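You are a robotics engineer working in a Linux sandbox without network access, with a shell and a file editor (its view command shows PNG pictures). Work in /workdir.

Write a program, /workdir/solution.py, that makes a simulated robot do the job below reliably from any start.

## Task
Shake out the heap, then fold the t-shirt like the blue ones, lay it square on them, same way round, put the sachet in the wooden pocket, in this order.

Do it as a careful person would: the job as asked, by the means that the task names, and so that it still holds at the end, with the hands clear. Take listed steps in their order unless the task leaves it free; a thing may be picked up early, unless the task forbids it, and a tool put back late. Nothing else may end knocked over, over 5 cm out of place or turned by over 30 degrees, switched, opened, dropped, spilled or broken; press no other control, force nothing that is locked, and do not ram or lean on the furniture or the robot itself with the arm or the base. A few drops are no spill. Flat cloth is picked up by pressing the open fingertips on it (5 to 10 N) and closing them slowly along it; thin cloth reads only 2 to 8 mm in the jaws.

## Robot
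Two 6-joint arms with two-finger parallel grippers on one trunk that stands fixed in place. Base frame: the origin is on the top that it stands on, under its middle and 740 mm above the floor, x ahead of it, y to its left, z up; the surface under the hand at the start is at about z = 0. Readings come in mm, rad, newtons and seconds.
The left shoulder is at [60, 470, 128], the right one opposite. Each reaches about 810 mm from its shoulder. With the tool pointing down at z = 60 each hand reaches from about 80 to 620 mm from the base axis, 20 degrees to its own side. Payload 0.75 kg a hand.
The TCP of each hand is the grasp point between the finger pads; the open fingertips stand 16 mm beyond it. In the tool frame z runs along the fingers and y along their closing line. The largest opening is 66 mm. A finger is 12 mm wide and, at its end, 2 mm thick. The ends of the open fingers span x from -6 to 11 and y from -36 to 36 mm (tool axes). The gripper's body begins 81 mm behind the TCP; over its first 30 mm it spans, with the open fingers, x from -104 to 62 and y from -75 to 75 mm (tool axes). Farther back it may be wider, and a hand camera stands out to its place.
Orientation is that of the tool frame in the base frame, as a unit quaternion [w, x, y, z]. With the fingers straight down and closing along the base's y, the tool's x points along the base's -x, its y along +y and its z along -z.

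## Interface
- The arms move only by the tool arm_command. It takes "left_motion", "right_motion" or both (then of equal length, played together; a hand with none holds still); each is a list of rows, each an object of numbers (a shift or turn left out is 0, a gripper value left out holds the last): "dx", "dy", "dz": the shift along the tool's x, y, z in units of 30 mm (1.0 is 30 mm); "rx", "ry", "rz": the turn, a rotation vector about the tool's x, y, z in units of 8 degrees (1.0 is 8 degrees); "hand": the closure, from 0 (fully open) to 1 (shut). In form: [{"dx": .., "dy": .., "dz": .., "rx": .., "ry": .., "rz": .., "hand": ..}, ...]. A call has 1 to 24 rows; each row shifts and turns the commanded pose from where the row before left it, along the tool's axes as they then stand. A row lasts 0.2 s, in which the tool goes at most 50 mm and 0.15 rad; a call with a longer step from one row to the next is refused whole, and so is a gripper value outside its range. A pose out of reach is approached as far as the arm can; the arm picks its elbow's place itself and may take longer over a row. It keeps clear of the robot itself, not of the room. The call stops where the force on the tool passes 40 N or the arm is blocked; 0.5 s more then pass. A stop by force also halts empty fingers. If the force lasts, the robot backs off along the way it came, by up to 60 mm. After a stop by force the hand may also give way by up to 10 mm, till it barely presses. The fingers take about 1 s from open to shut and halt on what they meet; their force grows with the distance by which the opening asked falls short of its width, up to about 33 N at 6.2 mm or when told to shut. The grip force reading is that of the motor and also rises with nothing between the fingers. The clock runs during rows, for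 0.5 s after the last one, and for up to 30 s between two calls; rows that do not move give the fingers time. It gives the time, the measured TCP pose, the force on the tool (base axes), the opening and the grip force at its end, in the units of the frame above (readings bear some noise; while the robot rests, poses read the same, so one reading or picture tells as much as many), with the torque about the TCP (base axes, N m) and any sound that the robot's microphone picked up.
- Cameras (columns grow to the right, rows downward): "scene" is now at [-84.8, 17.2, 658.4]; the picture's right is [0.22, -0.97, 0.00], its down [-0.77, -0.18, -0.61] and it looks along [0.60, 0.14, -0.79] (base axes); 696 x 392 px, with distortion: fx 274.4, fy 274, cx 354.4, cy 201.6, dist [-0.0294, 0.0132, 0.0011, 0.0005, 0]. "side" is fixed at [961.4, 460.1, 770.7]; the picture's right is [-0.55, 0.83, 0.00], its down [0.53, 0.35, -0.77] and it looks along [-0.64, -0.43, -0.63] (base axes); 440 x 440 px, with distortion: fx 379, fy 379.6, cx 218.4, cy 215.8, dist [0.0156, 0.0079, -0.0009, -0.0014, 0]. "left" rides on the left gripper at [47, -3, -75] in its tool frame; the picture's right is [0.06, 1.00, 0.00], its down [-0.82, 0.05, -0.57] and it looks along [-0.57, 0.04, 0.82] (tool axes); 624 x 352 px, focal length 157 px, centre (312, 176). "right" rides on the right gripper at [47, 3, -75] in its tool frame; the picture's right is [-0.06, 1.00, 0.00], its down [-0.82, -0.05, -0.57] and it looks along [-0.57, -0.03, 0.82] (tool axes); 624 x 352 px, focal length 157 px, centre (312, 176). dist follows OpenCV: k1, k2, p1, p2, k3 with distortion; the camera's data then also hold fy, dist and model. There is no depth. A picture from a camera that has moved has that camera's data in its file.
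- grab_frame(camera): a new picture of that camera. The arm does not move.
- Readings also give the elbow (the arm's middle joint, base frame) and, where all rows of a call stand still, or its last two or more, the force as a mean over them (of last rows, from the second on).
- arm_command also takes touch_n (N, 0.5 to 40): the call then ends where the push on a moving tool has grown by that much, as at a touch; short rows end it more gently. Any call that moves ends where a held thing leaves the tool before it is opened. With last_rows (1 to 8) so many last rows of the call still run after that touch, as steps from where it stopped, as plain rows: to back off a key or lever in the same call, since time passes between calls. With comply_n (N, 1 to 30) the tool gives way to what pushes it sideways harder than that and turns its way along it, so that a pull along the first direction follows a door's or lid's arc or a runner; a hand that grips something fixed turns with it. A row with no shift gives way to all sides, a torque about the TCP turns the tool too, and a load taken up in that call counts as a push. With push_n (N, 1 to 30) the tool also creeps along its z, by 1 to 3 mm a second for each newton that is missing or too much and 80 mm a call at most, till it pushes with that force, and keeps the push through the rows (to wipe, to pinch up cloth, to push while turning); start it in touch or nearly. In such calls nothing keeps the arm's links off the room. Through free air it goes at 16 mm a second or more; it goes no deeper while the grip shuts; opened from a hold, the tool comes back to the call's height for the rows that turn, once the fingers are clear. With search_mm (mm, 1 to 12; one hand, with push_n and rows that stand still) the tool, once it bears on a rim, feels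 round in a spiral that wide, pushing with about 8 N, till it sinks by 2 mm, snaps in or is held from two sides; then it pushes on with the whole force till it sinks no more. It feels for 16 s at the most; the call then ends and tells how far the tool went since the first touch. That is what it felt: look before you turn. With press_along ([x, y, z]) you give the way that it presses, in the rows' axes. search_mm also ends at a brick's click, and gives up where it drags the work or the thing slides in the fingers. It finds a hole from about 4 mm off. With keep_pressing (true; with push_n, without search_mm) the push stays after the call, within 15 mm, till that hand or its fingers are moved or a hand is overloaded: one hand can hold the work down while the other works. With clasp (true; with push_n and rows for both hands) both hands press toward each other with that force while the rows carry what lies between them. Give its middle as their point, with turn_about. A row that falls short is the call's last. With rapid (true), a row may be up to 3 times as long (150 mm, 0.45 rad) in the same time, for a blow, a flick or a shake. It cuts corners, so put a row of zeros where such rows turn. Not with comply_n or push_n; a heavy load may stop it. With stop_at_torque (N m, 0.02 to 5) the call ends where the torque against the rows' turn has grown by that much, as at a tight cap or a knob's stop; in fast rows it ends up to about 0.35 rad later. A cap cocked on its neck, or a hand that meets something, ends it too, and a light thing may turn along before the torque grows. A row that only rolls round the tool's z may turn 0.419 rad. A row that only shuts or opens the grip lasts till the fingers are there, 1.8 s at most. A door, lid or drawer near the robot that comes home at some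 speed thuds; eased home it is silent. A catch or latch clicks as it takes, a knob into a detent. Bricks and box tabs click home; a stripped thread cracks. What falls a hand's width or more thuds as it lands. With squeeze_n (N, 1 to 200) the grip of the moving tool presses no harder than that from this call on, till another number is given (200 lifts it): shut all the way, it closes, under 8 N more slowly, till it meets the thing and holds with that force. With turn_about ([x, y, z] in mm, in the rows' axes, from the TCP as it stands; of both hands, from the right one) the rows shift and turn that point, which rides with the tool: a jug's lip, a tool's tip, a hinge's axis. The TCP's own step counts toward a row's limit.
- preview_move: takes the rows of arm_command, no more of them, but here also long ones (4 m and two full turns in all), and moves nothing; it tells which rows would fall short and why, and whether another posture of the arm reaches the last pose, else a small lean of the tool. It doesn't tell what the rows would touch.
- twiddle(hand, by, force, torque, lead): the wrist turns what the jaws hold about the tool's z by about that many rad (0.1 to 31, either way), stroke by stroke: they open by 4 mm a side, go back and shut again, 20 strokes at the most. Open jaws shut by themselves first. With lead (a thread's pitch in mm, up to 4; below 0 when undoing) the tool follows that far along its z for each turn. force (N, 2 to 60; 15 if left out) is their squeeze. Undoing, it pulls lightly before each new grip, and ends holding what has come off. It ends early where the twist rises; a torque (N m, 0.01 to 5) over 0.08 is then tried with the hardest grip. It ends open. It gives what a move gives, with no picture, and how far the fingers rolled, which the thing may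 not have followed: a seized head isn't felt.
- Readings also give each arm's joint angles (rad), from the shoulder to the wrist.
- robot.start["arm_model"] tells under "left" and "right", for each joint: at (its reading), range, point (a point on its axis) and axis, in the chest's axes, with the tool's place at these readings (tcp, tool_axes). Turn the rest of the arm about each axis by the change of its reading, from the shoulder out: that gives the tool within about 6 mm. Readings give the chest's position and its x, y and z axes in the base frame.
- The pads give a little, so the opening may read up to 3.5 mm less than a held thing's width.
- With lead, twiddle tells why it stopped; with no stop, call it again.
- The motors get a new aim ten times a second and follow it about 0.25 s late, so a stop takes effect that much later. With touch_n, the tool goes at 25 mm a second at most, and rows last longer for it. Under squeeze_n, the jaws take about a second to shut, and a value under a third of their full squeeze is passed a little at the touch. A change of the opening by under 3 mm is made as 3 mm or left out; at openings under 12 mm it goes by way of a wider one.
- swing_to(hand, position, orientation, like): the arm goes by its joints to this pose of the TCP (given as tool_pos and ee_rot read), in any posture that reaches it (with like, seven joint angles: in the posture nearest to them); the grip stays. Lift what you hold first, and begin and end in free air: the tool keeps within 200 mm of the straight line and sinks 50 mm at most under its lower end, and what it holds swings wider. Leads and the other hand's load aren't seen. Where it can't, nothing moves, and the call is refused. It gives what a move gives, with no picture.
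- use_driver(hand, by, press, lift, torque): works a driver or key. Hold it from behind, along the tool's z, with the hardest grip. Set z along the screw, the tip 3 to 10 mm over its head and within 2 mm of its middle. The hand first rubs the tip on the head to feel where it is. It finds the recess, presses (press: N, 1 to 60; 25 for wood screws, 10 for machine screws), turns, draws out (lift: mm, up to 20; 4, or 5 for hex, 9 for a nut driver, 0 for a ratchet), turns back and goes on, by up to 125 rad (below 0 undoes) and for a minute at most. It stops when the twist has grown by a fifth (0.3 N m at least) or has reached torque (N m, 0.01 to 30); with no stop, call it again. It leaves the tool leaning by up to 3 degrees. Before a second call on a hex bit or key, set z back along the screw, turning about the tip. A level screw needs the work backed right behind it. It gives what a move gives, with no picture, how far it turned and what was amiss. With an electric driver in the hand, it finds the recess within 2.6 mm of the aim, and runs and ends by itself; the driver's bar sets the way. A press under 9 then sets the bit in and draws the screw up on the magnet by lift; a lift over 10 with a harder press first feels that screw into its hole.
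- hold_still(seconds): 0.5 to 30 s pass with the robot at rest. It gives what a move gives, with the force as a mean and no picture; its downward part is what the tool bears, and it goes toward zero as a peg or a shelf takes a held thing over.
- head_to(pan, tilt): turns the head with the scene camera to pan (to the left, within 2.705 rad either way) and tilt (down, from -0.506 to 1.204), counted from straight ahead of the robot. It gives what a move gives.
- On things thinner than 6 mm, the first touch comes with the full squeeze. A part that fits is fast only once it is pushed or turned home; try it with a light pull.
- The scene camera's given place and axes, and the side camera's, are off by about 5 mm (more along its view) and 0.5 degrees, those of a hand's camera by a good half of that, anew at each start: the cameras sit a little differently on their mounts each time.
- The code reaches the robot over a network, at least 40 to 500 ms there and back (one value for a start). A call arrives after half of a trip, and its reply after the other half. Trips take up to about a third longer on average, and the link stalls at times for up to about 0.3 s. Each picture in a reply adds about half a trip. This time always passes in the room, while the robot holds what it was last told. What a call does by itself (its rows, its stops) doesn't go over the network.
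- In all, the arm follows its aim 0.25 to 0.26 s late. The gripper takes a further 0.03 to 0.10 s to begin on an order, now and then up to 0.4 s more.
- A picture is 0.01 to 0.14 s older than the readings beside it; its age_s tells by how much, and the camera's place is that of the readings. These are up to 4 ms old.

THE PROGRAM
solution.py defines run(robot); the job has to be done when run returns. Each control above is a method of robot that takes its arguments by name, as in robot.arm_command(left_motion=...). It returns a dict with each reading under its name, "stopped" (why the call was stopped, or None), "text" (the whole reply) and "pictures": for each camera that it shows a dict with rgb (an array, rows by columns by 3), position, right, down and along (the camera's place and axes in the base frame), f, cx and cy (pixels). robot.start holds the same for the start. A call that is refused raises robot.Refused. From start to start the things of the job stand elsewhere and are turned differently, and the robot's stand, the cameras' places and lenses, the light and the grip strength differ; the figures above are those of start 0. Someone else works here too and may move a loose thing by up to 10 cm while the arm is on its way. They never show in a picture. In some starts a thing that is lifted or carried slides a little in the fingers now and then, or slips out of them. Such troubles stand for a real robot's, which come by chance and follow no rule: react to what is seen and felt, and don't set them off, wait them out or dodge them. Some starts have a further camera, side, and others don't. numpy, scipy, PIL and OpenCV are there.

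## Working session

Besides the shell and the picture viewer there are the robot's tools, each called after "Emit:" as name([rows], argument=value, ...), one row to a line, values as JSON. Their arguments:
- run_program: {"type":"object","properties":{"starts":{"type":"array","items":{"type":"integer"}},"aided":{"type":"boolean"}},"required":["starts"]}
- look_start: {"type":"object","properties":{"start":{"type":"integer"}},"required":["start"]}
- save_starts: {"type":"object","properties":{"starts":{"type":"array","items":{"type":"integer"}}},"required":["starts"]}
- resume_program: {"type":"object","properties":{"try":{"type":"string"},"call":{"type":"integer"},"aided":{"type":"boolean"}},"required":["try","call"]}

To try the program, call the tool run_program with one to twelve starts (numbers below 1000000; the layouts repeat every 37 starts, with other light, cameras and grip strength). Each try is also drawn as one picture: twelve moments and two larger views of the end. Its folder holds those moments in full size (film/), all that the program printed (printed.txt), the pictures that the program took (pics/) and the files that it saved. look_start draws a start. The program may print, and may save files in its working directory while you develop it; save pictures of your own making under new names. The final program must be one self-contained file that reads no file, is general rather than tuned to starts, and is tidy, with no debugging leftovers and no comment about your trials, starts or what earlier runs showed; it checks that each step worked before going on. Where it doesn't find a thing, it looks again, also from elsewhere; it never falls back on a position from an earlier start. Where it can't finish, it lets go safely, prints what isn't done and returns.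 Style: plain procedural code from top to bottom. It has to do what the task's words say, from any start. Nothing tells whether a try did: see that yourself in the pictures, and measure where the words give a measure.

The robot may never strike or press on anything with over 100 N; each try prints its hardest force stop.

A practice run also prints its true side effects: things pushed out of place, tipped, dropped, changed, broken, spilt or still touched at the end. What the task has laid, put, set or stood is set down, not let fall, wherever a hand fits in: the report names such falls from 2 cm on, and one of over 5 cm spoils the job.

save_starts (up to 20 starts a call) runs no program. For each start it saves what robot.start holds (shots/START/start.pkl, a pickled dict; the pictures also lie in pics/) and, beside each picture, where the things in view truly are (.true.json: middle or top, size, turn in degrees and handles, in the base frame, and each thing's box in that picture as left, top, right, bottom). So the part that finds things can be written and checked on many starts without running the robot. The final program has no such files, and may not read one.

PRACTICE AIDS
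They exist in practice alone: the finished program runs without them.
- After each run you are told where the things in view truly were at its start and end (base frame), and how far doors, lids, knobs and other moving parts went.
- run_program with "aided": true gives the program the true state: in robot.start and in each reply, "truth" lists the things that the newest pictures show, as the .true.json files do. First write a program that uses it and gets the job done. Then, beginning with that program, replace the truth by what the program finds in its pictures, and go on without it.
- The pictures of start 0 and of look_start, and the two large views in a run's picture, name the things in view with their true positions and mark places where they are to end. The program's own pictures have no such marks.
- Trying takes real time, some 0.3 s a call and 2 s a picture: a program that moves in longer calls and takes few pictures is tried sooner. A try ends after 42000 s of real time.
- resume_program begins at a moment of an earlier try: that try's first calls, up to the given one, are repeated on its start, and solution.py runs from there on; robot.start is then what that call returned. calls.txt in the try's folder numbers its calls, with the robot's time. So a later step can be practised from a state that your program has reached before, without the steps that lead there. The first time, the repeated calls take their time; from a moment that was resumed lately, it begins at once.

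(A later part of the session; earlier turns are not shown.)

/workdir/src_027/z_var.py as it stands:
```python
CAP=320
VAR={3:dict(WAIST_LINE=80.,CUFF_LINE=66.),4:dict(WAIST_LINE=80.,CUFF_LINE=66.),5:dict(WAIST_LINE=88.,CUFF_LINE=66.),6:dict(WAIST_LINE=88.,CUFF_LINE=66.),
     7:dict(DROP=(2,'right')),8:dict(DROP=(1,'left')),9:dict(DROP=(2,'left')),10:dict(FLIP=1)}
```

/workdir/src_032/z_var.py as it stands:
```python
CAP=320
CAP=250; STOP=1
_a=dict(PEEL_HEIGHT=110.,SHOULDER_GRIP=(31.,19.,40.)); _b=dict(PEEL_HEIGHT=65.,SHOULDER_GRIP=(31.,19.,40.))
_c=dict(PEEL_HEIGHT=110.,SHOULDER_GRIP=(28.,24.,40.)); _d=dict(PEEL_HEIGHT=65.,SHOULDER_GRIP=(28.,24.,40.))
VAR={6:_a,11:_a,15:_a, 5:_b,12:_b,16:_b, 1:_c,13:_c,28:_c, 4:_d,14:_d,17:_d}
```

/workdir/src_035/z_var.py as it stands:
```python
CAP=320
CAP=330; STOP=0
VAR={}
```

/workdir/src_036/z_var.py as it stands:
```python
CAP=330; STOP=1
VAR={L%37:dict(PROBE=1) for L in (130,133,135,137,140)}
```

```bash
cd /workdir; ls; wc -l src/*.py; cat build.sh; cat src/z_var.py; ls runs | tail -5
```

```text
__pycache__
build.sh
dev
pics
runs
shots
solution.py
src
src_020
src_021
src_023
src_025
src_027
src_032
src_035
src_036
src_037
src_C
start0
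view
  355 src/a_head.py
  466 src/b_vision.py
  782 src/c_steps.py
   14 src/x_exp.py
   29 src/x_short.py
   58 src/z_dev.py
    2 src/z_var.py
 1706 total
#!/bin/bash
# build.sh dev|final [extra files]
cd /workdir/src
if [ "$1" = final ]; then cat a_head.py b_vision.py c_steps.py | grep -v '  #dev$' > /workdir/solution.py
else shift; cat a_head.py b_vision.py c_steps.py z_dev.py z_var.py "$@" > /workdir/solution.py; fi
python3 -m py_compile /workdir/solution.py && wc -l /workdir/solution.py && date
CAP=500; STOP=0
VAR={}
037_start149
037_start150
037_start151
037_start152
037_start153
```

```bash
cd /workdir; cat src/a_head.py
```

```text
"""Shake out a t-shirt, fold it, lay it on its pile and put the sachet in the wooden pocket.

Both hands spread the heap, take the shirt by its hem, shake it and lay it out front down. They fold in its sides and
carry the shoulders over the hem. Only one arm reaches the pile, so the board under it is slid nearer while both hands
lift the folded shirt onto the pile, and is then slid back. The sachet comes last.

Lengths are in mm and headings in degrees. A frame is (x, y, heading) on the table; in it, u runs along the heading
and v to its left. A hand's place is that of its fingertips. A step that fails raises RuntimeError with the reason.
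"""
import re
from contextlib import suppress

import cv2
import numpy as np
from numpy.linalg import norm
from scipy import ndimage, optimize
from scipy.spatial.transform import Rotation

HANDS = ('left', 'right')
SIDE = {'left': 1, 'right': -1}
SHOULDER = {'left': np.array([60., 470., 128.]), 'right': np.array([60., -470., 128.])}
UPPER_ARM, FOREARM, WRIST_TO_TIP, TCP_TO_TIP = 305.9, 300., 216., 16.
FULL_OPENING = 66.
FAST = 95.                                  # mm a row, in free air
SHORTFALL = r'(left|right) hand out of reach.*?\(row (\d+).*?short by ([\d.]+) mm and ([\d.]+) rad'

SHIRT_WIDTH = 316.
PILE = np.array([229., 189.])
PILE_TOP = 50.
BOARD = np.array([340., 230.])
BOARD_TOP, POCKET_FLOOR = 6., 8.
BOARD_MIDDLE, PILE_MIDDLE = 129., 177.      # how far these lie beyond the middle of the pocket

HEM_GRIP = 17., 21., 72.                    # grips on corners: how far in from the end and the side, and how slanting
SHOULDER_GRIP = 31., 19., 40.
FOLD_BITE, FOLD_SPAN = 31., 60.             # grips on the last fold: how far in from it, and how far off the middle
FOLD_TILTS = 14, 38                         # the hands lean apart there to clear each other
WAIST_LINE, CUFF_LINE = 83., 67.            # how far off the middle the sides are folded
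LANDING = np.array([-17., 5.])              # where the shoulders are set down, from the middle of the hem
PEEL_HEIGHT = 110.                          # how high they are carried
STRETCH = 6.                                # how far each hand draws outward to keep the cloth between them taut
CUFF = np.array([281., 232.])               # where a cuff is on the flat shirt, from the middle of the hem

CELL = 2.                                   # the grid on which the table is seen from above
ORIGIN = np.array([-100., -700.])
GRID = np.stack(np.meshgrid(np.arange(-100, 880, CELL), np.arange(-700, 700, CELL)), -1)

S = {}                                      # the robot, its newest readings, its orders and what it has learnt


# Geometry

def vec(*values):
    return np.array(values, float)


def unit(v):
    return v / max(norm(v), 1e-9)


def perp(v):
    return vec(-v[1], v[0])


def along(degrees):
    return vec(np.cos(np.radians(degrees)), np.sin(np.radians(degrees)))


def heading(v):
    return float(np.degrees(np.arctan2(v[1], v[0])))


def on_level(xy, z):
    xy = np.asarray(xy, float)[..., :2]
    return np.concatenate([xy, np.full(xy.shape[:-1] + (1,), float(z))], -1)


def place(points, frame):
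    """Points given in a frame, on the table."""
    points = np.asarray(points, float)
    return frame[:2] + points[..., :1] * along(frame[2]) + points[..., 1:2] * perp(along(frame[2]))


def to_frame(points, frame):
    return (points[..., :2] - frame[:2]) @ np.column_stack([along(frame[2]), perp(along(frame[2]))])


def spot(frame, hand, u, v):
    """The point u along a frame and v out to this hand's side of it."""
    return place((u, v * SIDE[hand]), frame)


def outward(frame, hand):
    return perp(along(frame[2])) * SIDE[hand]


def rotation(vector):
    return Rotation.from_rotvec(vector).as_matrix()


def turn_from(a, b):
    return Rotation.from_matrix(a.T @ b).as_rotvec()


def blend(a, b, share):
    return a @ rotation(share * turn_from(a, b))


def tipped(R, toward, degrees):
    """The orientation R with its fingers swung toward a heading."""
    return rotation(on_level(perp(along(toward)), 0) * -np.radians(degrees)) @ R


def facing(head, tilt=0.):
    """A hand whose fingers close across that heading and lean that far toward it."""
    return tipped(np.column_stack([on_level(-along(head), 0), on_level(perp(along(head)), 0), (0, 0, -1)]), head, tilt)


# What the arms reach

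def bearing(hand, p):
    return heading(p[:2] - SHOULDER[hand][:2])


def distance(hand, p):
    return norm(p[..., :2] - SHOULDER[hand][:2], axis=-1)


def joints(hand, p, R):
    """The joint angles with the elbow up, or None if the arm is too short."""
    wrist = p - WRIST_TO_TIP * R[:, 2] - SHOULDER[hand]
    bend = (wrist @ wrist - UPPER_ARM ** 2 - FOREARM ** 2) / (2 * UPPER_ARM * FOREARM)
    if abs(bend) > 1:
        return None
    pan, elbow = np.arctan2(wrist[1], wrist[0]), np.arccos(bend)
    lean = np.arctan2(norm(wrist[:2]), wrist[2]) - np.arctan2(FOREARM * np.sin(elbow), UPPER_ARM + FOREARM * bend)
    M = (rotation((0, 0, pan)) @ rotation((0, lean + elbow, 0))).T @ R
    return vec(pan, lean - 0.197, elbow + 0.197, np.arctan2(M[1, 2], M[0, 2]), np.arccos(np.clip(M[2, 2], -1, 1)),
               np.arctan2(M[2, 1], -M[2, 0]))


def reaches(hand, p, R):
    q = joints(hand, p, R)
    return q is not None and (q[1:] > (-1.7, 0.72, -2.8, 0.15, -2.95)).all() \
        and (q[1:] < (1.17, 2.9, 2.8, 2.12, 2.95)).all()


def leaning(hand, points, head, wish=0, pitch=(0, 0), most=56):
    """A hand with that heading, tilted as nearly as wished as lets it reach all the points."""
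    for tilt in sorted(range(0, most + 1, 2), key=lambda tilt: max(tilt - wish, 3 * (wish - tilt))):
        R = tipped(facing(head, tilt), *pitch)
        if all(reaches(hand, p, R) for p in points):
            break
    else: log('   no reach', hand, np.round(points))  #dev
    return R


def laying(hand, frame, yaw, tilt, pitch):
    """A hand that holds a near corner of cloth which lies along the frame."""
    return tipped(facing(frame[2] - (90 + yaw) * SIDE[hand], tilt), frame[2] - yaw * SIDE[hand], pitch)


def point(xy, z, R, closed=None, pace=None):
    """A waypoint; without a closure the fingers stay as they are."""
    return on_level(xy, z), R, closed, pace


def way(hand, xy, z, R, closed=None, pace=None):
    """A waypoint, tilted away from the shoulder or even drawn toward it if the arm needs that."""
    outwards = bearing(hand, xy)
    poses = ((on_level(xy[:2] - nearer * along(outwards), z), tipped(R, outwards, tilt))
             for nearer in range(0, 60, 6) for tilt in range(0, 80, 2))
    return *next((pose for pose in poses if reaches(hand, *pose)), (on_level(xy, z), R)), closed, pace


def aloft(hand, xy, z, tilt):
    """A waypoint with the hand pointing away from its shoulder."""
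    return point(xy, z, leaning(hand, [on_level(xy, z)], bearing(hand, xy), tilt, most=88))


def raised(hand, z, pace=None):
    p, R = S['aim'][hand]
    return way(hand, p, max(p[2], z), R, None, pace)


def parked(hand, x=200, y=420):
    return point((x, y * SIDE[hand]), 265, facing(-25 * SIDE[hand], 20), None, FAST)


# Moving

def measured(hand):
    w, x, y, z = S['reading'][hand + '_ee_rot']
    R = Rotation.from_quat([x, y, z, w]).as_matrix()
    return S['reading'][hand + '_tool_pos'] + TCP_TO_TIP * R[:, 2], R


def aim(hand):
    return S['aim'][hand][0]


def lag(hand):
    """Where the soft arm has got to, less where it was sent."""
    return measured(hand)[0] - aim(hand)


def force(hand):
    return vec(*S['reading'][hand + '_force'])


def opening(hand):
    return S['reading'][hand + '_gripper_width']


def holds(hand):
    return S['closed'][hand] == 1 and opening(hand) > 0.35


def closure(mm):
    return float(np.clip(1 - mm / FULL_OPENING, 0, 1))


def rows_for(hand, path):
    """The rows that lead a hand through a list of (place, orientation, closure), and whether they are rapid."""
    rows, rapid = [], False
    for p, R, closed in path:
        p0, R0 = S['aim'][hand]
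        shift, turn = R0.T @ (p - p0 - TCP_TO_TIP * (R - R0)[:, 2]), turn_from(R0, R)
        rapid = rapid or norm(shift) > 49.5 or norm(turn) > 0.148
        values = *shift / 30, *np.degrees(turn) / 8, closed
        rows.append(dict(zip(('dx', 'dy', 'dz', 'rx', 'ry', 'rz', 'hand'), map(float, values))))
        S['aim'][hand], S['closed'][hand] = (p, R), closed
    return rows, rapid


def play(paths, **options):
    """Play the hands' paths together; gives the reason if they were cut short. A row may fall a little short."""
    count, done = max(map(len, paths.values())), 0
    paths = {hand: (path + path[-1:] * count)[:count] for hand, path in paths.items()}
    while done < count:
        call = dict(options)
        for hand, path in paths.items():
            call[hand + '_motion'], rapid = rows_for(hand, path[done:done + 24])
            if rapid:
                call['rapid'] = True
            if S['told'][hand] != S['squeeze']:
                call['squeeze_n'] = S['told'][hand] = S['squeeze']
        S['reading'] = S['robot'].arm_command(**call)
        stopped, text = S['reading']['stopped'], S['reading']['text']
        if not stopped and 'out of reach' not in text:
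            done += 24
            continue
        log('   STOPPED', S['reading']['time_s'], stopped, [l for l in text.splitlines() if 'out of reach' in l])  #dev
        S['aim'].update({hand: measured(hand) for hand in paths})
        S['adrift'].update(paths)
        short = {hand: vec(*map(float, figures)) for hand, *figures in re.findall(SHORTFALL, text)}
        if stopped or not short:
            return stopped or 'a place is out of reach'
        done += int(min(row for row, _, _ in short.values()))
        for hand, path in paths.items():
            (p, R, _), (q, Q), (_, mm, angle) = path[done - 1], measured(hand), short.get(hand, (0, 0, 0))
            S['aim'][hand] = p + mm * unit(q - p), R @ rotation(angle * unit(turn_from(R, Q)))
        if any(mm > 15 or angle > 0.15 for _, mm, angle in short.values()):
            return 'a place is out of reach'
    return None


def wrist_turn(hand, a, b):
    """The turn from waypoint a to b, the long way round where the short one passes the wrist's stop."""
    turn, qa, qb = turn_from(a[1], b[1]), joints(hand, *a[:2]), joints(hand, *b[:2])
    if qa is not None and qb is not None and abs(turn[2]) > 1 and abs(qb[5] - qa[5] - turn[2]) > 4:
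        return turn * (1 - 2 * np.pi / norm(turn))
    return turn


def route(ways, pace=45., spin=0.14):
    """Cut equally long lists of waypoints into rows, so that the hands pass them together."""
    now = {hand: (*S['aim'][hand], S['closed'][hand]) for hand in ways}
    paths = {hand: [] for hand in ways}
    for leg in zip(*ways.values()):
        step = min(goal[3] or pace for goal in leg)
        goals = {hand: (p, R, now[hand][2] if closed is None else closed) for hand, (p, R, closed, _) in zip(ways, leg)}
        [log('   unreachable?', h, np.round(g[0]), joints(h, *g[:2])) for h, g in goals.items() if not reaches(h, *g[:2])]  #dev
        turns = {hand: wrist_turn(hand, now[hand], goals[hand]) for hand in ways}
        count = int(np.ceil(max(1, *(norm(goals[hand][0] - now[hand][0]) / step for hand in ways),
                                *(norm(turn) / spin / max(1, step / 50) for turn in turns.values()))))
        for hand, (p, _, closed) in goals.items():
            p0, R0, _ = now[hand]
            paths[hand] += [(p0 + (p - p0) * k, R0 @ rotation(turns[hand] * k), closed)
                            for k in np.arange(1, count + 1) / count]
        now = goals
    return paths


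def insist(trouble):
    if trouble:
        raise RuntimeError(trouble)


def go(ways, pace=45., spin=0.14):
    insist(play(route(ways, pace, spin)))


def carry(ways, pace=45.):
    """Move hands that hold something, and check that they still do."""
    go(ways, pace)
    insist(not all(map(holds, ways)) and 'a hand lost what it held')


def set_fingers(hands, closed, rows=1):
    play({hand: [(*S['aim'][hand], k) for k in np.linspace(S['closed'][hand], closed, rows + 1)[1:]] for hand in hands})


def park(hands, *where):
    """Take open hands up and out of the picture."""
    for _ in range(3):
        if not play(route({hand: [raised(hand, 150, FAST), parked(hand, *where)] for hand in hands})):
            return


def reset_aims():
    """Rows count from the last order, which a stop leaves uncertain; a swing of the parked hand makes it known."""
    robot = S['robot']
    for hand in [hand for hand in S['adrift'] if aim(hand)[2] > 200]:
        p, R = parked(hand)[:2]
        with suppress(robot.Refused):
            S['reading'] = robot.swing_to(hand=hand, position=(p - TCP_TO_TIP * R[:, 2]).tolist(),
                                          orientation=np.roll(Rotation.from_matrix(R).as_quat(), 1).tolist(),
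                                          like=list(map(float, robot.start[hand + '_joint angles'])))
            S['aim'][hand] = measured(hand) if S['reading']['stopped'] else (p, R)
            log('   reset', hand, np.round(lag(hand)), S['reading'][hand + '_joint angles'])  #dev
        S['adrift'].remove(hand)


def let_go(hands, width=24, sweep=None):
    """Open the fingers, draw them out of the cloth by sweep, and park."""
    first, ways = {}, {}
    for hand in hands:
        p, R = S['aim'][hand]
        first[hand] = [(p, R, closure(max(14, opening(hand) + 8) if sweep else width))]
        q = p[:2] + (sweep[hand] if sweep else 0)
        ways[hand] = [way(hand, q, p[2] + 8, R, closure(width), 14), way(hand, q, p[2] + 45, R, None, 30),
                      way(hand, q - 25 * along(bearing(hand, q)), max(125, p[2] + 60), R, None, FAST), parked(hand)]
    if play({hand: first[hand] + rest for hand, rest in route(ways).items()}):
        park(hands)


def shake(times):
    paths = {}
    for hand in HANDS:
        p, R = S['aim'][hand]
        paths[hand] = ([(p - (0, 0, 80), R, 1.)] * 2 + [(p, R, 1.)] * 2) * times
    insist(play(paths))
```

```bash
cd /workdir; cat src/b_vision.py
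```

```text
# Pictures, seen from above

def picture(camera):
    return S['robot'].grab_frame(camera=camera)['pictures'][camera]


def project(cam, points):
    d = points - cam['position']
    depth = d @ cam['along']
    x, y = d @ cam['right'] / depth, d @ cam['down'] / depth
    k1, k2, p1, p2, k3 = cam.get('dist', [0] * 5)
    r2 = x * x + y * y
    gain = 1 + r2 * (k1 + r2 * (k2 + r2 * k3))
    u = cam['cx'] + cam['f'] * (x * gain + 2 * p1 * x * y + p2 * (r2 + 2 * x * x))
    v = cam['cy'] + cam.get('fy', cam['f']) * (y * gain + p1 * (r2 + 2 * y * y) + 2 * p2 * x * y)
    return np.where((depth > 0.3 * norm(d, axis=-1))[..., None], np.stack([u, v], -1), -9).astype(np.float32)


def plan_view(cam, z):
    rgb = cv2.GaussianBlur(cam['rgb'].astype(np.float32), (0, 0), 0.6)
    return cv2.remap(rgb, project(cam, on_level(GRID, z)), None, cv2.INTER_LINEAR)


def table_grey(cam):
    """The colour that this picture gives the grey table: the commonest one that is neither yellow nor in glare."""
    if 'grey' not in cam:
        rgb = plan_view(cam, 0)[(np.abs(GRID[..., 0] - 300) < 220) & (np.abs(GRID[..., 1]) < 520)]
        low, high = rgb.min(1), rgb.max(1)
        rgb = rgb[(low > 45) & (high < np.minimum(1.75 * low, 246)) & (rgb[:, 1] < 1.3 * rgb[:, 2])]
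        cam['grey'] = vec(150, 150, 145)
        if len(rgb) > 200:
            tint = rgb / rgb[:, 1:2]
            odd = norm(tint - np.median(tint, 0), axis=1)
            rgb = rgb[odd <= np.percentile(odd, 70)]
            cam['grey'] = np.median(rgb[rgb[:, 1] >= np.percentile(rgb[:, 1], 35)], 0)
    return cam['grey']


def sort_colours(cam, rgb):
    level = np.log(rgb / table_grey(cam) + 0.02)
    rg, gb, light = level[..., 0] - level[..., 1], level[..., 1] - level[..., 2], np.exp(level.max(-1))
    glare = (rgb[..., 0] > 248) & (rgb[..., 1] < 252)
    return {'yellow': (light > 0.16) & (gb > 0.24 + 0.18 * glare) & (gb > 2.15 * rg),
            'red': (light > 0.16) & (rg > 0.42) & (gb < 1.2 * rg),
            'purple': (light > 0.16) & (rg > 0.05) & (gb < -0.07) & (rg - gb > 0.17),
            'wood': (light > 0.3) & (rg > 0.07) & (gb > 0.08) & (gb <= 2.15 * rg),
            'blue': (light > 0.3) & (rg < -0.075) & (rg + gb < -0.17),
            'grey': (light > 0.33) & (np.abs(rg + 0.01) < 0.1) & (np.abs(gb) < 0.17),
            'seen': ~grown(light <= 0.03, 4)}


def colours(cam, z):
    """A mask on the grid for each colour, for things at the height z."""
    return sort_colours(cam, plan_view(cam, z))


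def hand_picture(hand):
    """A picture from a hand's camera, with its own fingers blacked out and the yellow deepened where glare pales it."""
    cam = picture(hand)
    rgb = np.maximum(cam['rgb'], 1).astype(np.float32)
    rgb[..., 2] *= np.where(rgb[..., 1] > 247, rgb[..., 2] / 255, 1)
    row, column = np.indices(rgb.shape[:2])
    between = np.abs(column - cam['cx']) < 0.77 * opening(hand) - 9 + 0.25 * (row - 143)
    cam['rgb'] = rgb * ((row < 134) | (between & (row < 260)))[..., None]
    return cam


# Masks on the grid

def cells(points):
    return (points[..., :2] - ORIGIN) / CELL


def sample(image, points):
    c = cells(points)
    return ndimage.map_coordinates(image.astype(np.float32), [c[..., 1], c[..., 0]], order=1)


def disc(mm):
    return cv2.getStructuringElement(cv2.MORPH_ELLIPSE, (2 * round(mm / CELL) + 1,) * 2)


def grown(mask, mm):
    return cv2.dilate(mask.astype(np.uint8), disc(mm)) > 0


def bridged(mask, mm):
    return cv2.morphologyEx(mask.astype(np.uint8), cv2.MORPH_CLOSE, disc(mm)) > 0


def solid_part(mask, mm):
    return cv2.morphologyEx(mask.astype(np.uint8), cv2.MORPH_OPEN, disc(mm)) > 0


def around(xy, mm):
    return norm(GRID - xy[:2], axis=-1) < mm


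def clearance(mask):
    """The distance from the mask, below zero inside it."""
    outside, inside = ndimage.distance_transform_edt(~mask), ndimage.distance_transform_edt(mask)
    return (outside - inside + np.where(mask, 0.5, -0.5)) * CELL


def blob(mask, least_area, bridge=3):
    """The largest patch of the mask, or None if it is too small."""
    labels, count = ndimage.label(solid_part(bridged(mask, bridge), 4))
    sizes = np.bincount(labels.ravel())[1:]
    if count == 0 or sizes.max() * CELL ** 2 < least_area:
        return None
    return ndimage.binary_fill_holes(labels == 1 + sizes.argmax())


def outline(mask, step=3.):
    """Evenly spaced points round the mask, anticlockwise."""
    contour = max(cv2.findContours(mask.astype(np.uint8), cv2.RETR_EXTERNAL, cv2.CHAIN_APPROX_NONE)[0], key=len)
    ring = contour[:, 0] * CELL + ORIGIN
    if cv2.contourArea(ring.astype(np.float32), True) < 0:
        ring = ring[::-1]
    ring = ndimage.gaussian_filter1d(ring, 1.2, axis=0, mode='wrap')
    ring = np.vstack([ring, ring[:1]])
    walked = np.r_[0, np.cumsum(norm(np.diff(ring, axis=0), axis=1))]
    return np.column_stack([np.interp(np.arange(0, walked[-1], step), walked, ring[:, k]) for k in (0, 1)])


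def free_edge(mask, hidden, gap=7):
    """The points of an outline that do not border on what may hide more of the thing."""
    edge = outline(mask)
    return edge[sample(grown(hidden, gap), edge) < 0.5]


# Finding the table, the board, the pile and the sachet

def prism(corners, bottom, top):
    return np.array([(u, s * v, z) for u, v in corners for s in (-1, 1) for z in (bottom, top)], float)


def fit_solid(cam, edge, z, solid, guesses, spread=3.):
    """The frame in which a convex solid, as the camera draws it on level z, has that edge; and the error."""
    eye = cam['position']

    def misfit(frame):
        drawn = eye[:2] + (place(solid, frame) - eye[:2]) * (z - eye[2]) / (solid[:, 2:] - eye[2])
        hull = drawn[cv2.convexHull(drawn.astype(np.float32), returnPoints=False)[:, 0]]
        sides = np.roll(hull, -1, 0) - hull
        normals = np.c_[sides[:, 1], -sides[:, 0]] / norm(sides, axis=1)[:, None]
        return (edge @ normals.T - (hull * normals).sum(1)).max(1)

    fits = [optimize.least_squares(misfit, guess, loss='cauchy', f_scale=spread, max_nfev=30) for guess in guesses]
    best = min(fits, key=lambda fit: fit.cost)
    return best.x, np.median(np.abs(best.fun))


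def find_table(cam):
    c = colours(cam, 0)
    arms = (GRID[..., 0] < 240) & (np.abs(GRID[..., 1]) > 380)
    top = bridged((c['grey'] | c['yellow']) & ~arms, 4)
    main = blob(solid_part(top, 20), 100000)
    if main is None:
        return None
    pile = blob(c['blue'] & grown(main, 260), 15000)
    if pile is not None:
        main |= grown(pile, 110) & solid_part(top, 10) & (GRID[..., 0] < GRID[main][:, 0].max())
    hull = cv2.convexHull(cells(GRID[main]).round().astype(np.int32))
    return cv2.fillConvexPoly(np.zeros(main.shape, np.uint8), hull, 1) > 0


def find_board(cam, near=None, top='blue'):
    """The board's frame: the middle of its pocket and the heading from there to the pile, whose top has that colour."""
    c = colours(cam, 4)
    wood = c['wood'] & c['seen'] & grown(S['table'], 6)
    if near is None:
        pile = blob(c[top] & grown(S['table'], 60), 15000)
        wood = None if pile is None else blob(wood & around(GRID[pile].mean(0), 300), 3500, 5)
        if wood is None:
            return None
        pocket = GRID[np.unravel_index(clearance(wood).argmin(), wood.shape)]
        near = vec(*pocket, heading(GRID[pile].mean(0) - pocket))
    else:
        wood = blob(wood & around(place((70, 0), near), 290), 3000, 5)
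        if wood is None:
            return None
    edge = free_edge(wood, solid_part(c['blue'] | c['yellow'] | c['purple'], 5) | ~c['seen'])
    edge = edge[sample(grown(solid_part(c['grey'], 3), 10), edge) > 0.5]
    if len(edge) < 40:
        return None
    solid = prism([(BOARD_MIDDLE + s * BOARD[0] / 2, BOARD[1] / 2) for s in (-1, 1)], 0, BOARD_TOP)
    board, error = fit_solid(cam, edge, 4, solid, [near + (0, 0, turn) for turn in (-15, 0, 15)], 2.)
    return board if error < 3 and abs(board[2] - near[2]) < 40 else None


def match_board(cam, near, side):
    """The frame close to near in which the board's edges, at the pocket and on one side, part wood from table."""
    rgb = cv2.GaussianBlur(cam['rgb'].astype(np.float32), (0, 0), 1.)
    warmth = np.log((rgb[..., 0] + 6) / (rgb[..., 2] + 6))
    seen = cv2.erode((cam['rgb'].max(-1) > 0).astype(np.uint8), np.ones((7, 7)))
    end = [(BOARD_MIDDLE - BOARD[0] / 2, s * v, -1, 0) for s in (-1, 1) for v in range(72, 112, 4)]
    flank = [(u, side * BOARD[1] / 2, 0, side) for u in range(-36, 64, 5)]
    marks, normals = np.hsplit(np.array(end + flank, float), 2)
    level = np.where(((to_frame(cam['position'], near) - marks) * normals).sum(1) > 0, 1., BOARD_TOP)
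    shifts = np.stack(np.meshgrid(*[np.arange(-30, 31, 1.5)] * 2), -1).reshape(-1, 2)
    best = (-np.inf,)
    for turn in np.arange(-7.5, 8, 1.5):
        step, visible = 0, 1
        for depth in (-4.5, -1.5, 1.5, 4.5):
            points = shifts[:, None] + place(marks + depth * normals, near + (0, 0, turn))
            pixels = project(cam, np.dstack([points, np.broadcast_to(level, points.shape[:2])]))
            step = step - np.sign(depth) * cv2.remap(warmth, pixels, None, cv2.INTER_LINEAR) / 2
            visible = visible * cv2.remap(seen, pixels, None, cv2.INTER_NEAREST)
        votes = np.tanh(step / 0.35) * visible
        score = votes.sum(1) - 0.002 * (shifts ** 2).sum(1) - 0.02 * turn ** 2
        i = score.argmax()
        if score[i] > best[0]:
            best = score[i], near + (*shifts[i], turn), min(votes[i, :len(end)].sum(), votes[i, len(end):].sum())
    return best[1] if best[2] > 3.5 else None


def find_pile(cam, board):
    """The pile's frame: its middle and the heading from its collars to its far end."""
    usual = vec(*place((PILE_MIDDLE, -2), board), board[2])
    c = colours(cam, 42)
    blue = blob(c['blue'] & around(usual, 230), 25000)
    if blue is None:
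        return None
    solid = prism([(110, 78), (100, 89), (-88, 90), (-112, 48)], 40, 43)
    pile, error = fit_solid(cam, free_edge(blue, ~c['seen']), 42, solid, [usual])
    return pile if error < 4 and norm(pile[:2] - usual[:2]) > 20 else usual


def find_sachet(cam, room):
    c = colours(cam, 11)
    patch = blob(c['purple'] & c['seen'] & room, 700, 9)
    edge = [] if patch is None else free_edge(patch, ~c['seen'], 3)
    if len(edge) < 25:
        return None
    guesses = [vec(*GRID[patch].mean(0), turn) for turn in (0, 45, 90, 135)]
    sachet, error = fit_solid(cam, edge, 11, prism([(-31, 20), (31, 20)], 4, 19), guesses)
    return sachet if error < 4 else None


# Finding and measuring the shirt

def find_shirt(cam, z=4):
    c = colours(cam, z)
    yellow = c['yellow'] & grown(S['table'], 10)
    return blob(yellow | (c['red'] & ~c['wood'] & grown(yellow, 8) & S['table']), 8000)


def shows_print(cam, shirt):
    return (solid_part(colours(cam, 6)['red'], 2) & ~grown(~shirt, 8)).sum() * CELL ** 2 > 250


def cloth_on_pile(cam):
    """The middle of what lies of the shirt on the pile, or None."""
    top = (np.abs(to_frame(GRID, S['board']) - (PILE_MIDDLE, 0)) < PILE / 2 - 20).all(-1)
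    cloth = blob(colours(cam, PILE_TOP + 10)['yellow'] & top, 1500)
    return None if cloth is None else GRID[cloth].mean(0)


def far_ends(cam, shirt):
    """The two ends of the heap, the left one first; lengths along the line of sight are partly its height."""
    edge = outline(shirt, 4.)
    sight = unit(edge.mean(0) - cam['position'][:2])
    d = edge[:, None] - edge
    length = np.hypot(0.8 * d @ sight, d @ perp(sight)) * (d[..., 1] > 0.7 * np.abs(d[..., 0]))
    return edge[list(np.unravel_index(length.argmax(), length.shape))]


def corners(edge, arm=11):
    back, ahead = np.roll(edge, arm, 0) - edge, np.roll(edge, -arm, 0) - edge
    angle = np.degrees(np.arctan2(ahead[:, 0] * back[:, 1] - ahead[:, 1] * back[:, 0], (ahead * back).sum(1))) % 360
    return np.flatnonzero((angle == ndimage.minimum_filter1d(angle, arm, mode='wrap')) & (angle < 140))


def new_ends(shirt, held):
    """The point of the outline farthest from where the shirt was last held, and the end opposite it; left one first."""
    edge = outline(shirt, 4.)
    away = norm(edge[:, None] - held, axis=-1)
    tip = away.sum(1).argmax()
    near = edge[away[:, away[tip].argmax()] < away[:, away[tip].argmax()].min() + 45]
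    ends = np.array([edge[tip], near[norm(near - edge[tip], axis=1).argmax()]])
    return ends[np.argsort(-ends[:, 1])]


def sleeve_ends(shirt, hem):
    """The ends of the sleeves of a shirt that lies open; left one first."""
    edge = outline(shirt, 4.)
    across = edge @ (hem[1] - hem[0])
    ends = edge[[across.argmin(), across.argmax()]]
    return ends[np.argsort(-ends[:, 1])]


def find_hem(shirt, shunned=()):
    """The misfit and the two corners of what looks most like the hem; the shirt lies left of the way between them."""
    edge = outline(shirt)
    found = [i for i in corners(edge) if all(norm(edge[i] - p) > 90 for p in shunned)]
    best, steps = (np.inf, None), np.arange(5, 45)
    for i in found:
        for j in found:
            width, count = norm(edge[j] - edge[i]), (j - i) % len(edge)
            if not 215 < width < 350 or 3 * count > 1.45 * width:
                continue
            across = unit(edge[j] - edge[i])
            bow = np.abs((np.roll(edge, -i, 0)[:count] - edge[i]) @ perp(across)).mean()
            lean = sum(np.abs((edge[(k + sign * steps) % len(edge)] - edge[k]) @ across).mean()
                       for k, sign in ((i, -1), (j, 1)))
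            misfit = abs(width - SHIRT_WIDTH + 4) / 20 + bow / 5 + lean / 16
            if misfit < best[0]:
                best = misfit, edge[[i, j]]
    return best


def half_outline(shirt, frame, hand):
    """The outline in a frame, with v counted toward this hand's side."""
    return to_frame(outline(shirt, 2.), frame) * (1, SIDE[hand])


def reach_at(edge, u):
    """How far out such an outline goes at u."""
    return edge[np.abs(edge[:, 0] - u) < 5, 1].max(initial=0)


def side_line(edge, first, last):
    """Offset and slope of the outer edge between two values of u."""
    us = np.arange(first, last, 8.)
    vs = np.array([reach_at(edge, u) for u in us])
    return optimize.least_squares(lambda line: line[0] + line[1] * us - vs, [np.median(vs), 0], loss='soft_l1',
                                  f_scale=2., x_scale=[1, 0.01]).x


def centred(shirt, frame, first, last):
    """The frame moved onto the line midway between the shirt's sides, and the width there."""
    left, right = (side_line(half_outline(shirt, frame, hand), first, last) for hand in HANDS)
    offset, slope = (left - right) / 2
    width = (left + right) @ (1, (first + last) / 2)
    return vec(*place((0, offset), frame), frame[2] + np.degrees(np.arctan(slope))), width


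def ends_at(shirt, frame, v, within):
    """Where the shirt begins and ends along the frame, in a band about v."""
    inside = to_frame(GRID[shirt], frame)
    us = inside[np.abs(inside[:, 1] - v) < within, 0]
    insist(len(us) == 0 and 'the t-shirt has left its place')
    return us.min(), us.max()


def flat_frame(shirt, hem):
    """The frame at the middle of the hem if the shirt lies flat and straight before the robot, else None."""
    frame = vec(*hem.mean(0), heading(perp(hem[1] - hem[0])))
    for _ in range(2):
        frame, width = centred(shirt, frame, 25, 215)
    body = [(u, v) for u in range(15, 400, 6) for v in range(-140, 141, 7) if u < 400 - 0.4 * max(abs(v) - 55, 0)]
    covered = sample(shirt, place(body, frame)).mean()
    log('   frame', np.round(frame, 1), 'width', round(width), 'cover', round(float(covered), 3))  #dev
    in_reach = frame[0] > 70 and abs(frame[2]) < 20 and all(distance(hand, spot(frame, hand, 410, 65)) < 735
                                                            for hand in HANDS)
    log('   reach', [round(distance(hand, spot(frame, hand, 410, 65))) for hand in HANDS])  #dev
    return frame if covered > 0.93 and 285 < width < 335 and in_reach else None


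def folded_frame(shirt, near):
    """The frame at the middle of the folded shirt, headed about as near is, and half the shirt's length and width."""
    frame, width = centred(shirt, vec(*GRID[shirt].mean(0), near[2]), -70, 90)
    first, last = ends_at(shirt, frame, 0, 70)
    return vec(*place(((first + last) / 2, 0), frame), frame[2]), vec(last - first, width) / 2


def is_neat(shirt, frame):
    """Whether the folded shirt fills its rectangle, and will be as wide as the pile once hanging has eased it."""
    box = np.ptp(to_frame(outline(shirt), frame), axis=0)
    width = 2 * folded_frame(shirt, frame)[1][1]
    log('   neat', round(shirt.sum() * CELL ** 2 / box.prod(), 2), round(width))  #dev
    return shirt.sum() * CELL ** 2 > 0.82 * box.prod() and -22 < width - PILE[1] < 9


def off_pile(cam, pile):
    """How far the folded shirt lies ahead of and left of the pile; its fold is shorter while the fingers hold it."""
    shirt = find_shirt(cam, PILE_TOP + 12)
    insist(shirt is None and 'the t-shirt has left its place')
    return np.clip(to_frame(folded_frame(shirt, pile)[0], pile) + (8, 0), -45, 45)


def edge_along(c, p, out, span):
    """How far from p the yellow ends on the line along out, or None."""
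    steps = np.arange(-span, span, 1.)
    line = p + steps[:, None] * out
    yellow, seen = (np.mean([sample(c[name], line + k * perp(out)) for k in (-4, 0, 4)], 0)
                    for name in ('yellow', 'seen'))
    score = np.cumsum((yellow - 0.5) * seen)
    i = score.argmax()
    return steps[i] if score[i] > 1.5 and score[i] - score[-1] > 1.5 else None


def doubt(name, p):
    """A hand's camera misses a thing at p. That fails the step, unless a new look has just put it at p once more."""
    seen_twice = any(norm(p[:2] - q) < 12 for q in S['doubts'])
    S['doubts'].append(p[:2])
    insist(not seen_twice and f'the {name} is not where it was seen')


def reliance(cam, surface):
    """The part of a shift on which to rely: a camera low over bulky cloth misjudges how far off its edges are."""
    sight = unit(cam['along'][:2])
    return np.eye(2) - np.outer(sight, sight) * np.clip((74 + 8 * surface - cam['position'][2]) / 35, 0, 1)


def match_shirt(hand, c, shirt, target, tolerance):
    """How far from where it is expected this hand's camera sees the part of the shirt around target."""
    def window(image, middle, size):
        i, j = cells(middle).round().astype(int)
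        return np.pad(image.astype(np.float32), size)[j:j + 2 * size + 1, i:i + 2 * size + 1]

    def squares(size):
        k = (np.arange(-size, size + 1, dtype=np.float32) * CELL) ** 2
        return k[:, None] + k

    size, leeway, expected = 55, 14, target + S['offset'][hand]
    weight = window(c['seen'], expected, size) * np.exp(-squares(size) / 5000)
    yellow = window(c['yellow'], expected, size)
    miss = cv2.matchTemplate(window(shirt, target, size + leeway), weight * (1 - 2 * yellow), cv2.TM_CCORR)
    miss += (weight * yellow).sum()
    row, column = np.unravel_index((miss + 0.12 * squares(leeway)).argmin(), miss.shape)
    log('   match', hand, S['offset'][hand] - vec(column - leeway, row - leeway) * CELL, 'miss', round(float(miss[row, column] / weight.sum()), 3))  #dev
    if miss[row, column] > tolerance * weight.sum():
        doubt('t-shirt', target)
        return vec(0, 0)
    return vec(leeway - column, leeway - row) * CELL


def usual_offset(hands=HANDS):
    """How far these hands have on average found things from where the scene camera puts them."""
    return np.mean([np.mean(S['offsets'][hand] or [vec(0, 0)], 0) for hand in hands], 0)


# Looking for things

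def search(name, find):
    """The scene picture and what find makes of it; the head and the empty arms move until it shows the thing."""
    reset_aims()
    for view, arms in (((0, 1.0), None), ((0.4, 0.9), None), ((-0.4, 0.9), None), ((0, 0.85), (330, 560)),
                       ((0.4, 1.1), None), ((-0.4, 1.1), (260, 300))):
        if arms:
            park(HANDS, *arms)
        if view != S['view']:
            S['view'], S['reading'] = view, S['robot'].head_to(pan=view[0], tilt=view[1])
        cam = picture('scene')
        found = find(cam)
        if found is not None:
            return cam, found
        log('   not found', name, view)  #dev
    raise RuntimeError(f'the {name} is not to be seen')


def look_at_shirt():
    return search('t-shirt', find_shirt)[1]


def look_at_board():
    def find(cam):
        boards = (find_board(cam, near, top) for near, top in ((S['board'], 'blue'), (None, 'blue'), (None, 'yellow')))
        return next((board for board in boards if board is not None), None)

    S['board'] = search('board', find)[1]
    return S['board']
```

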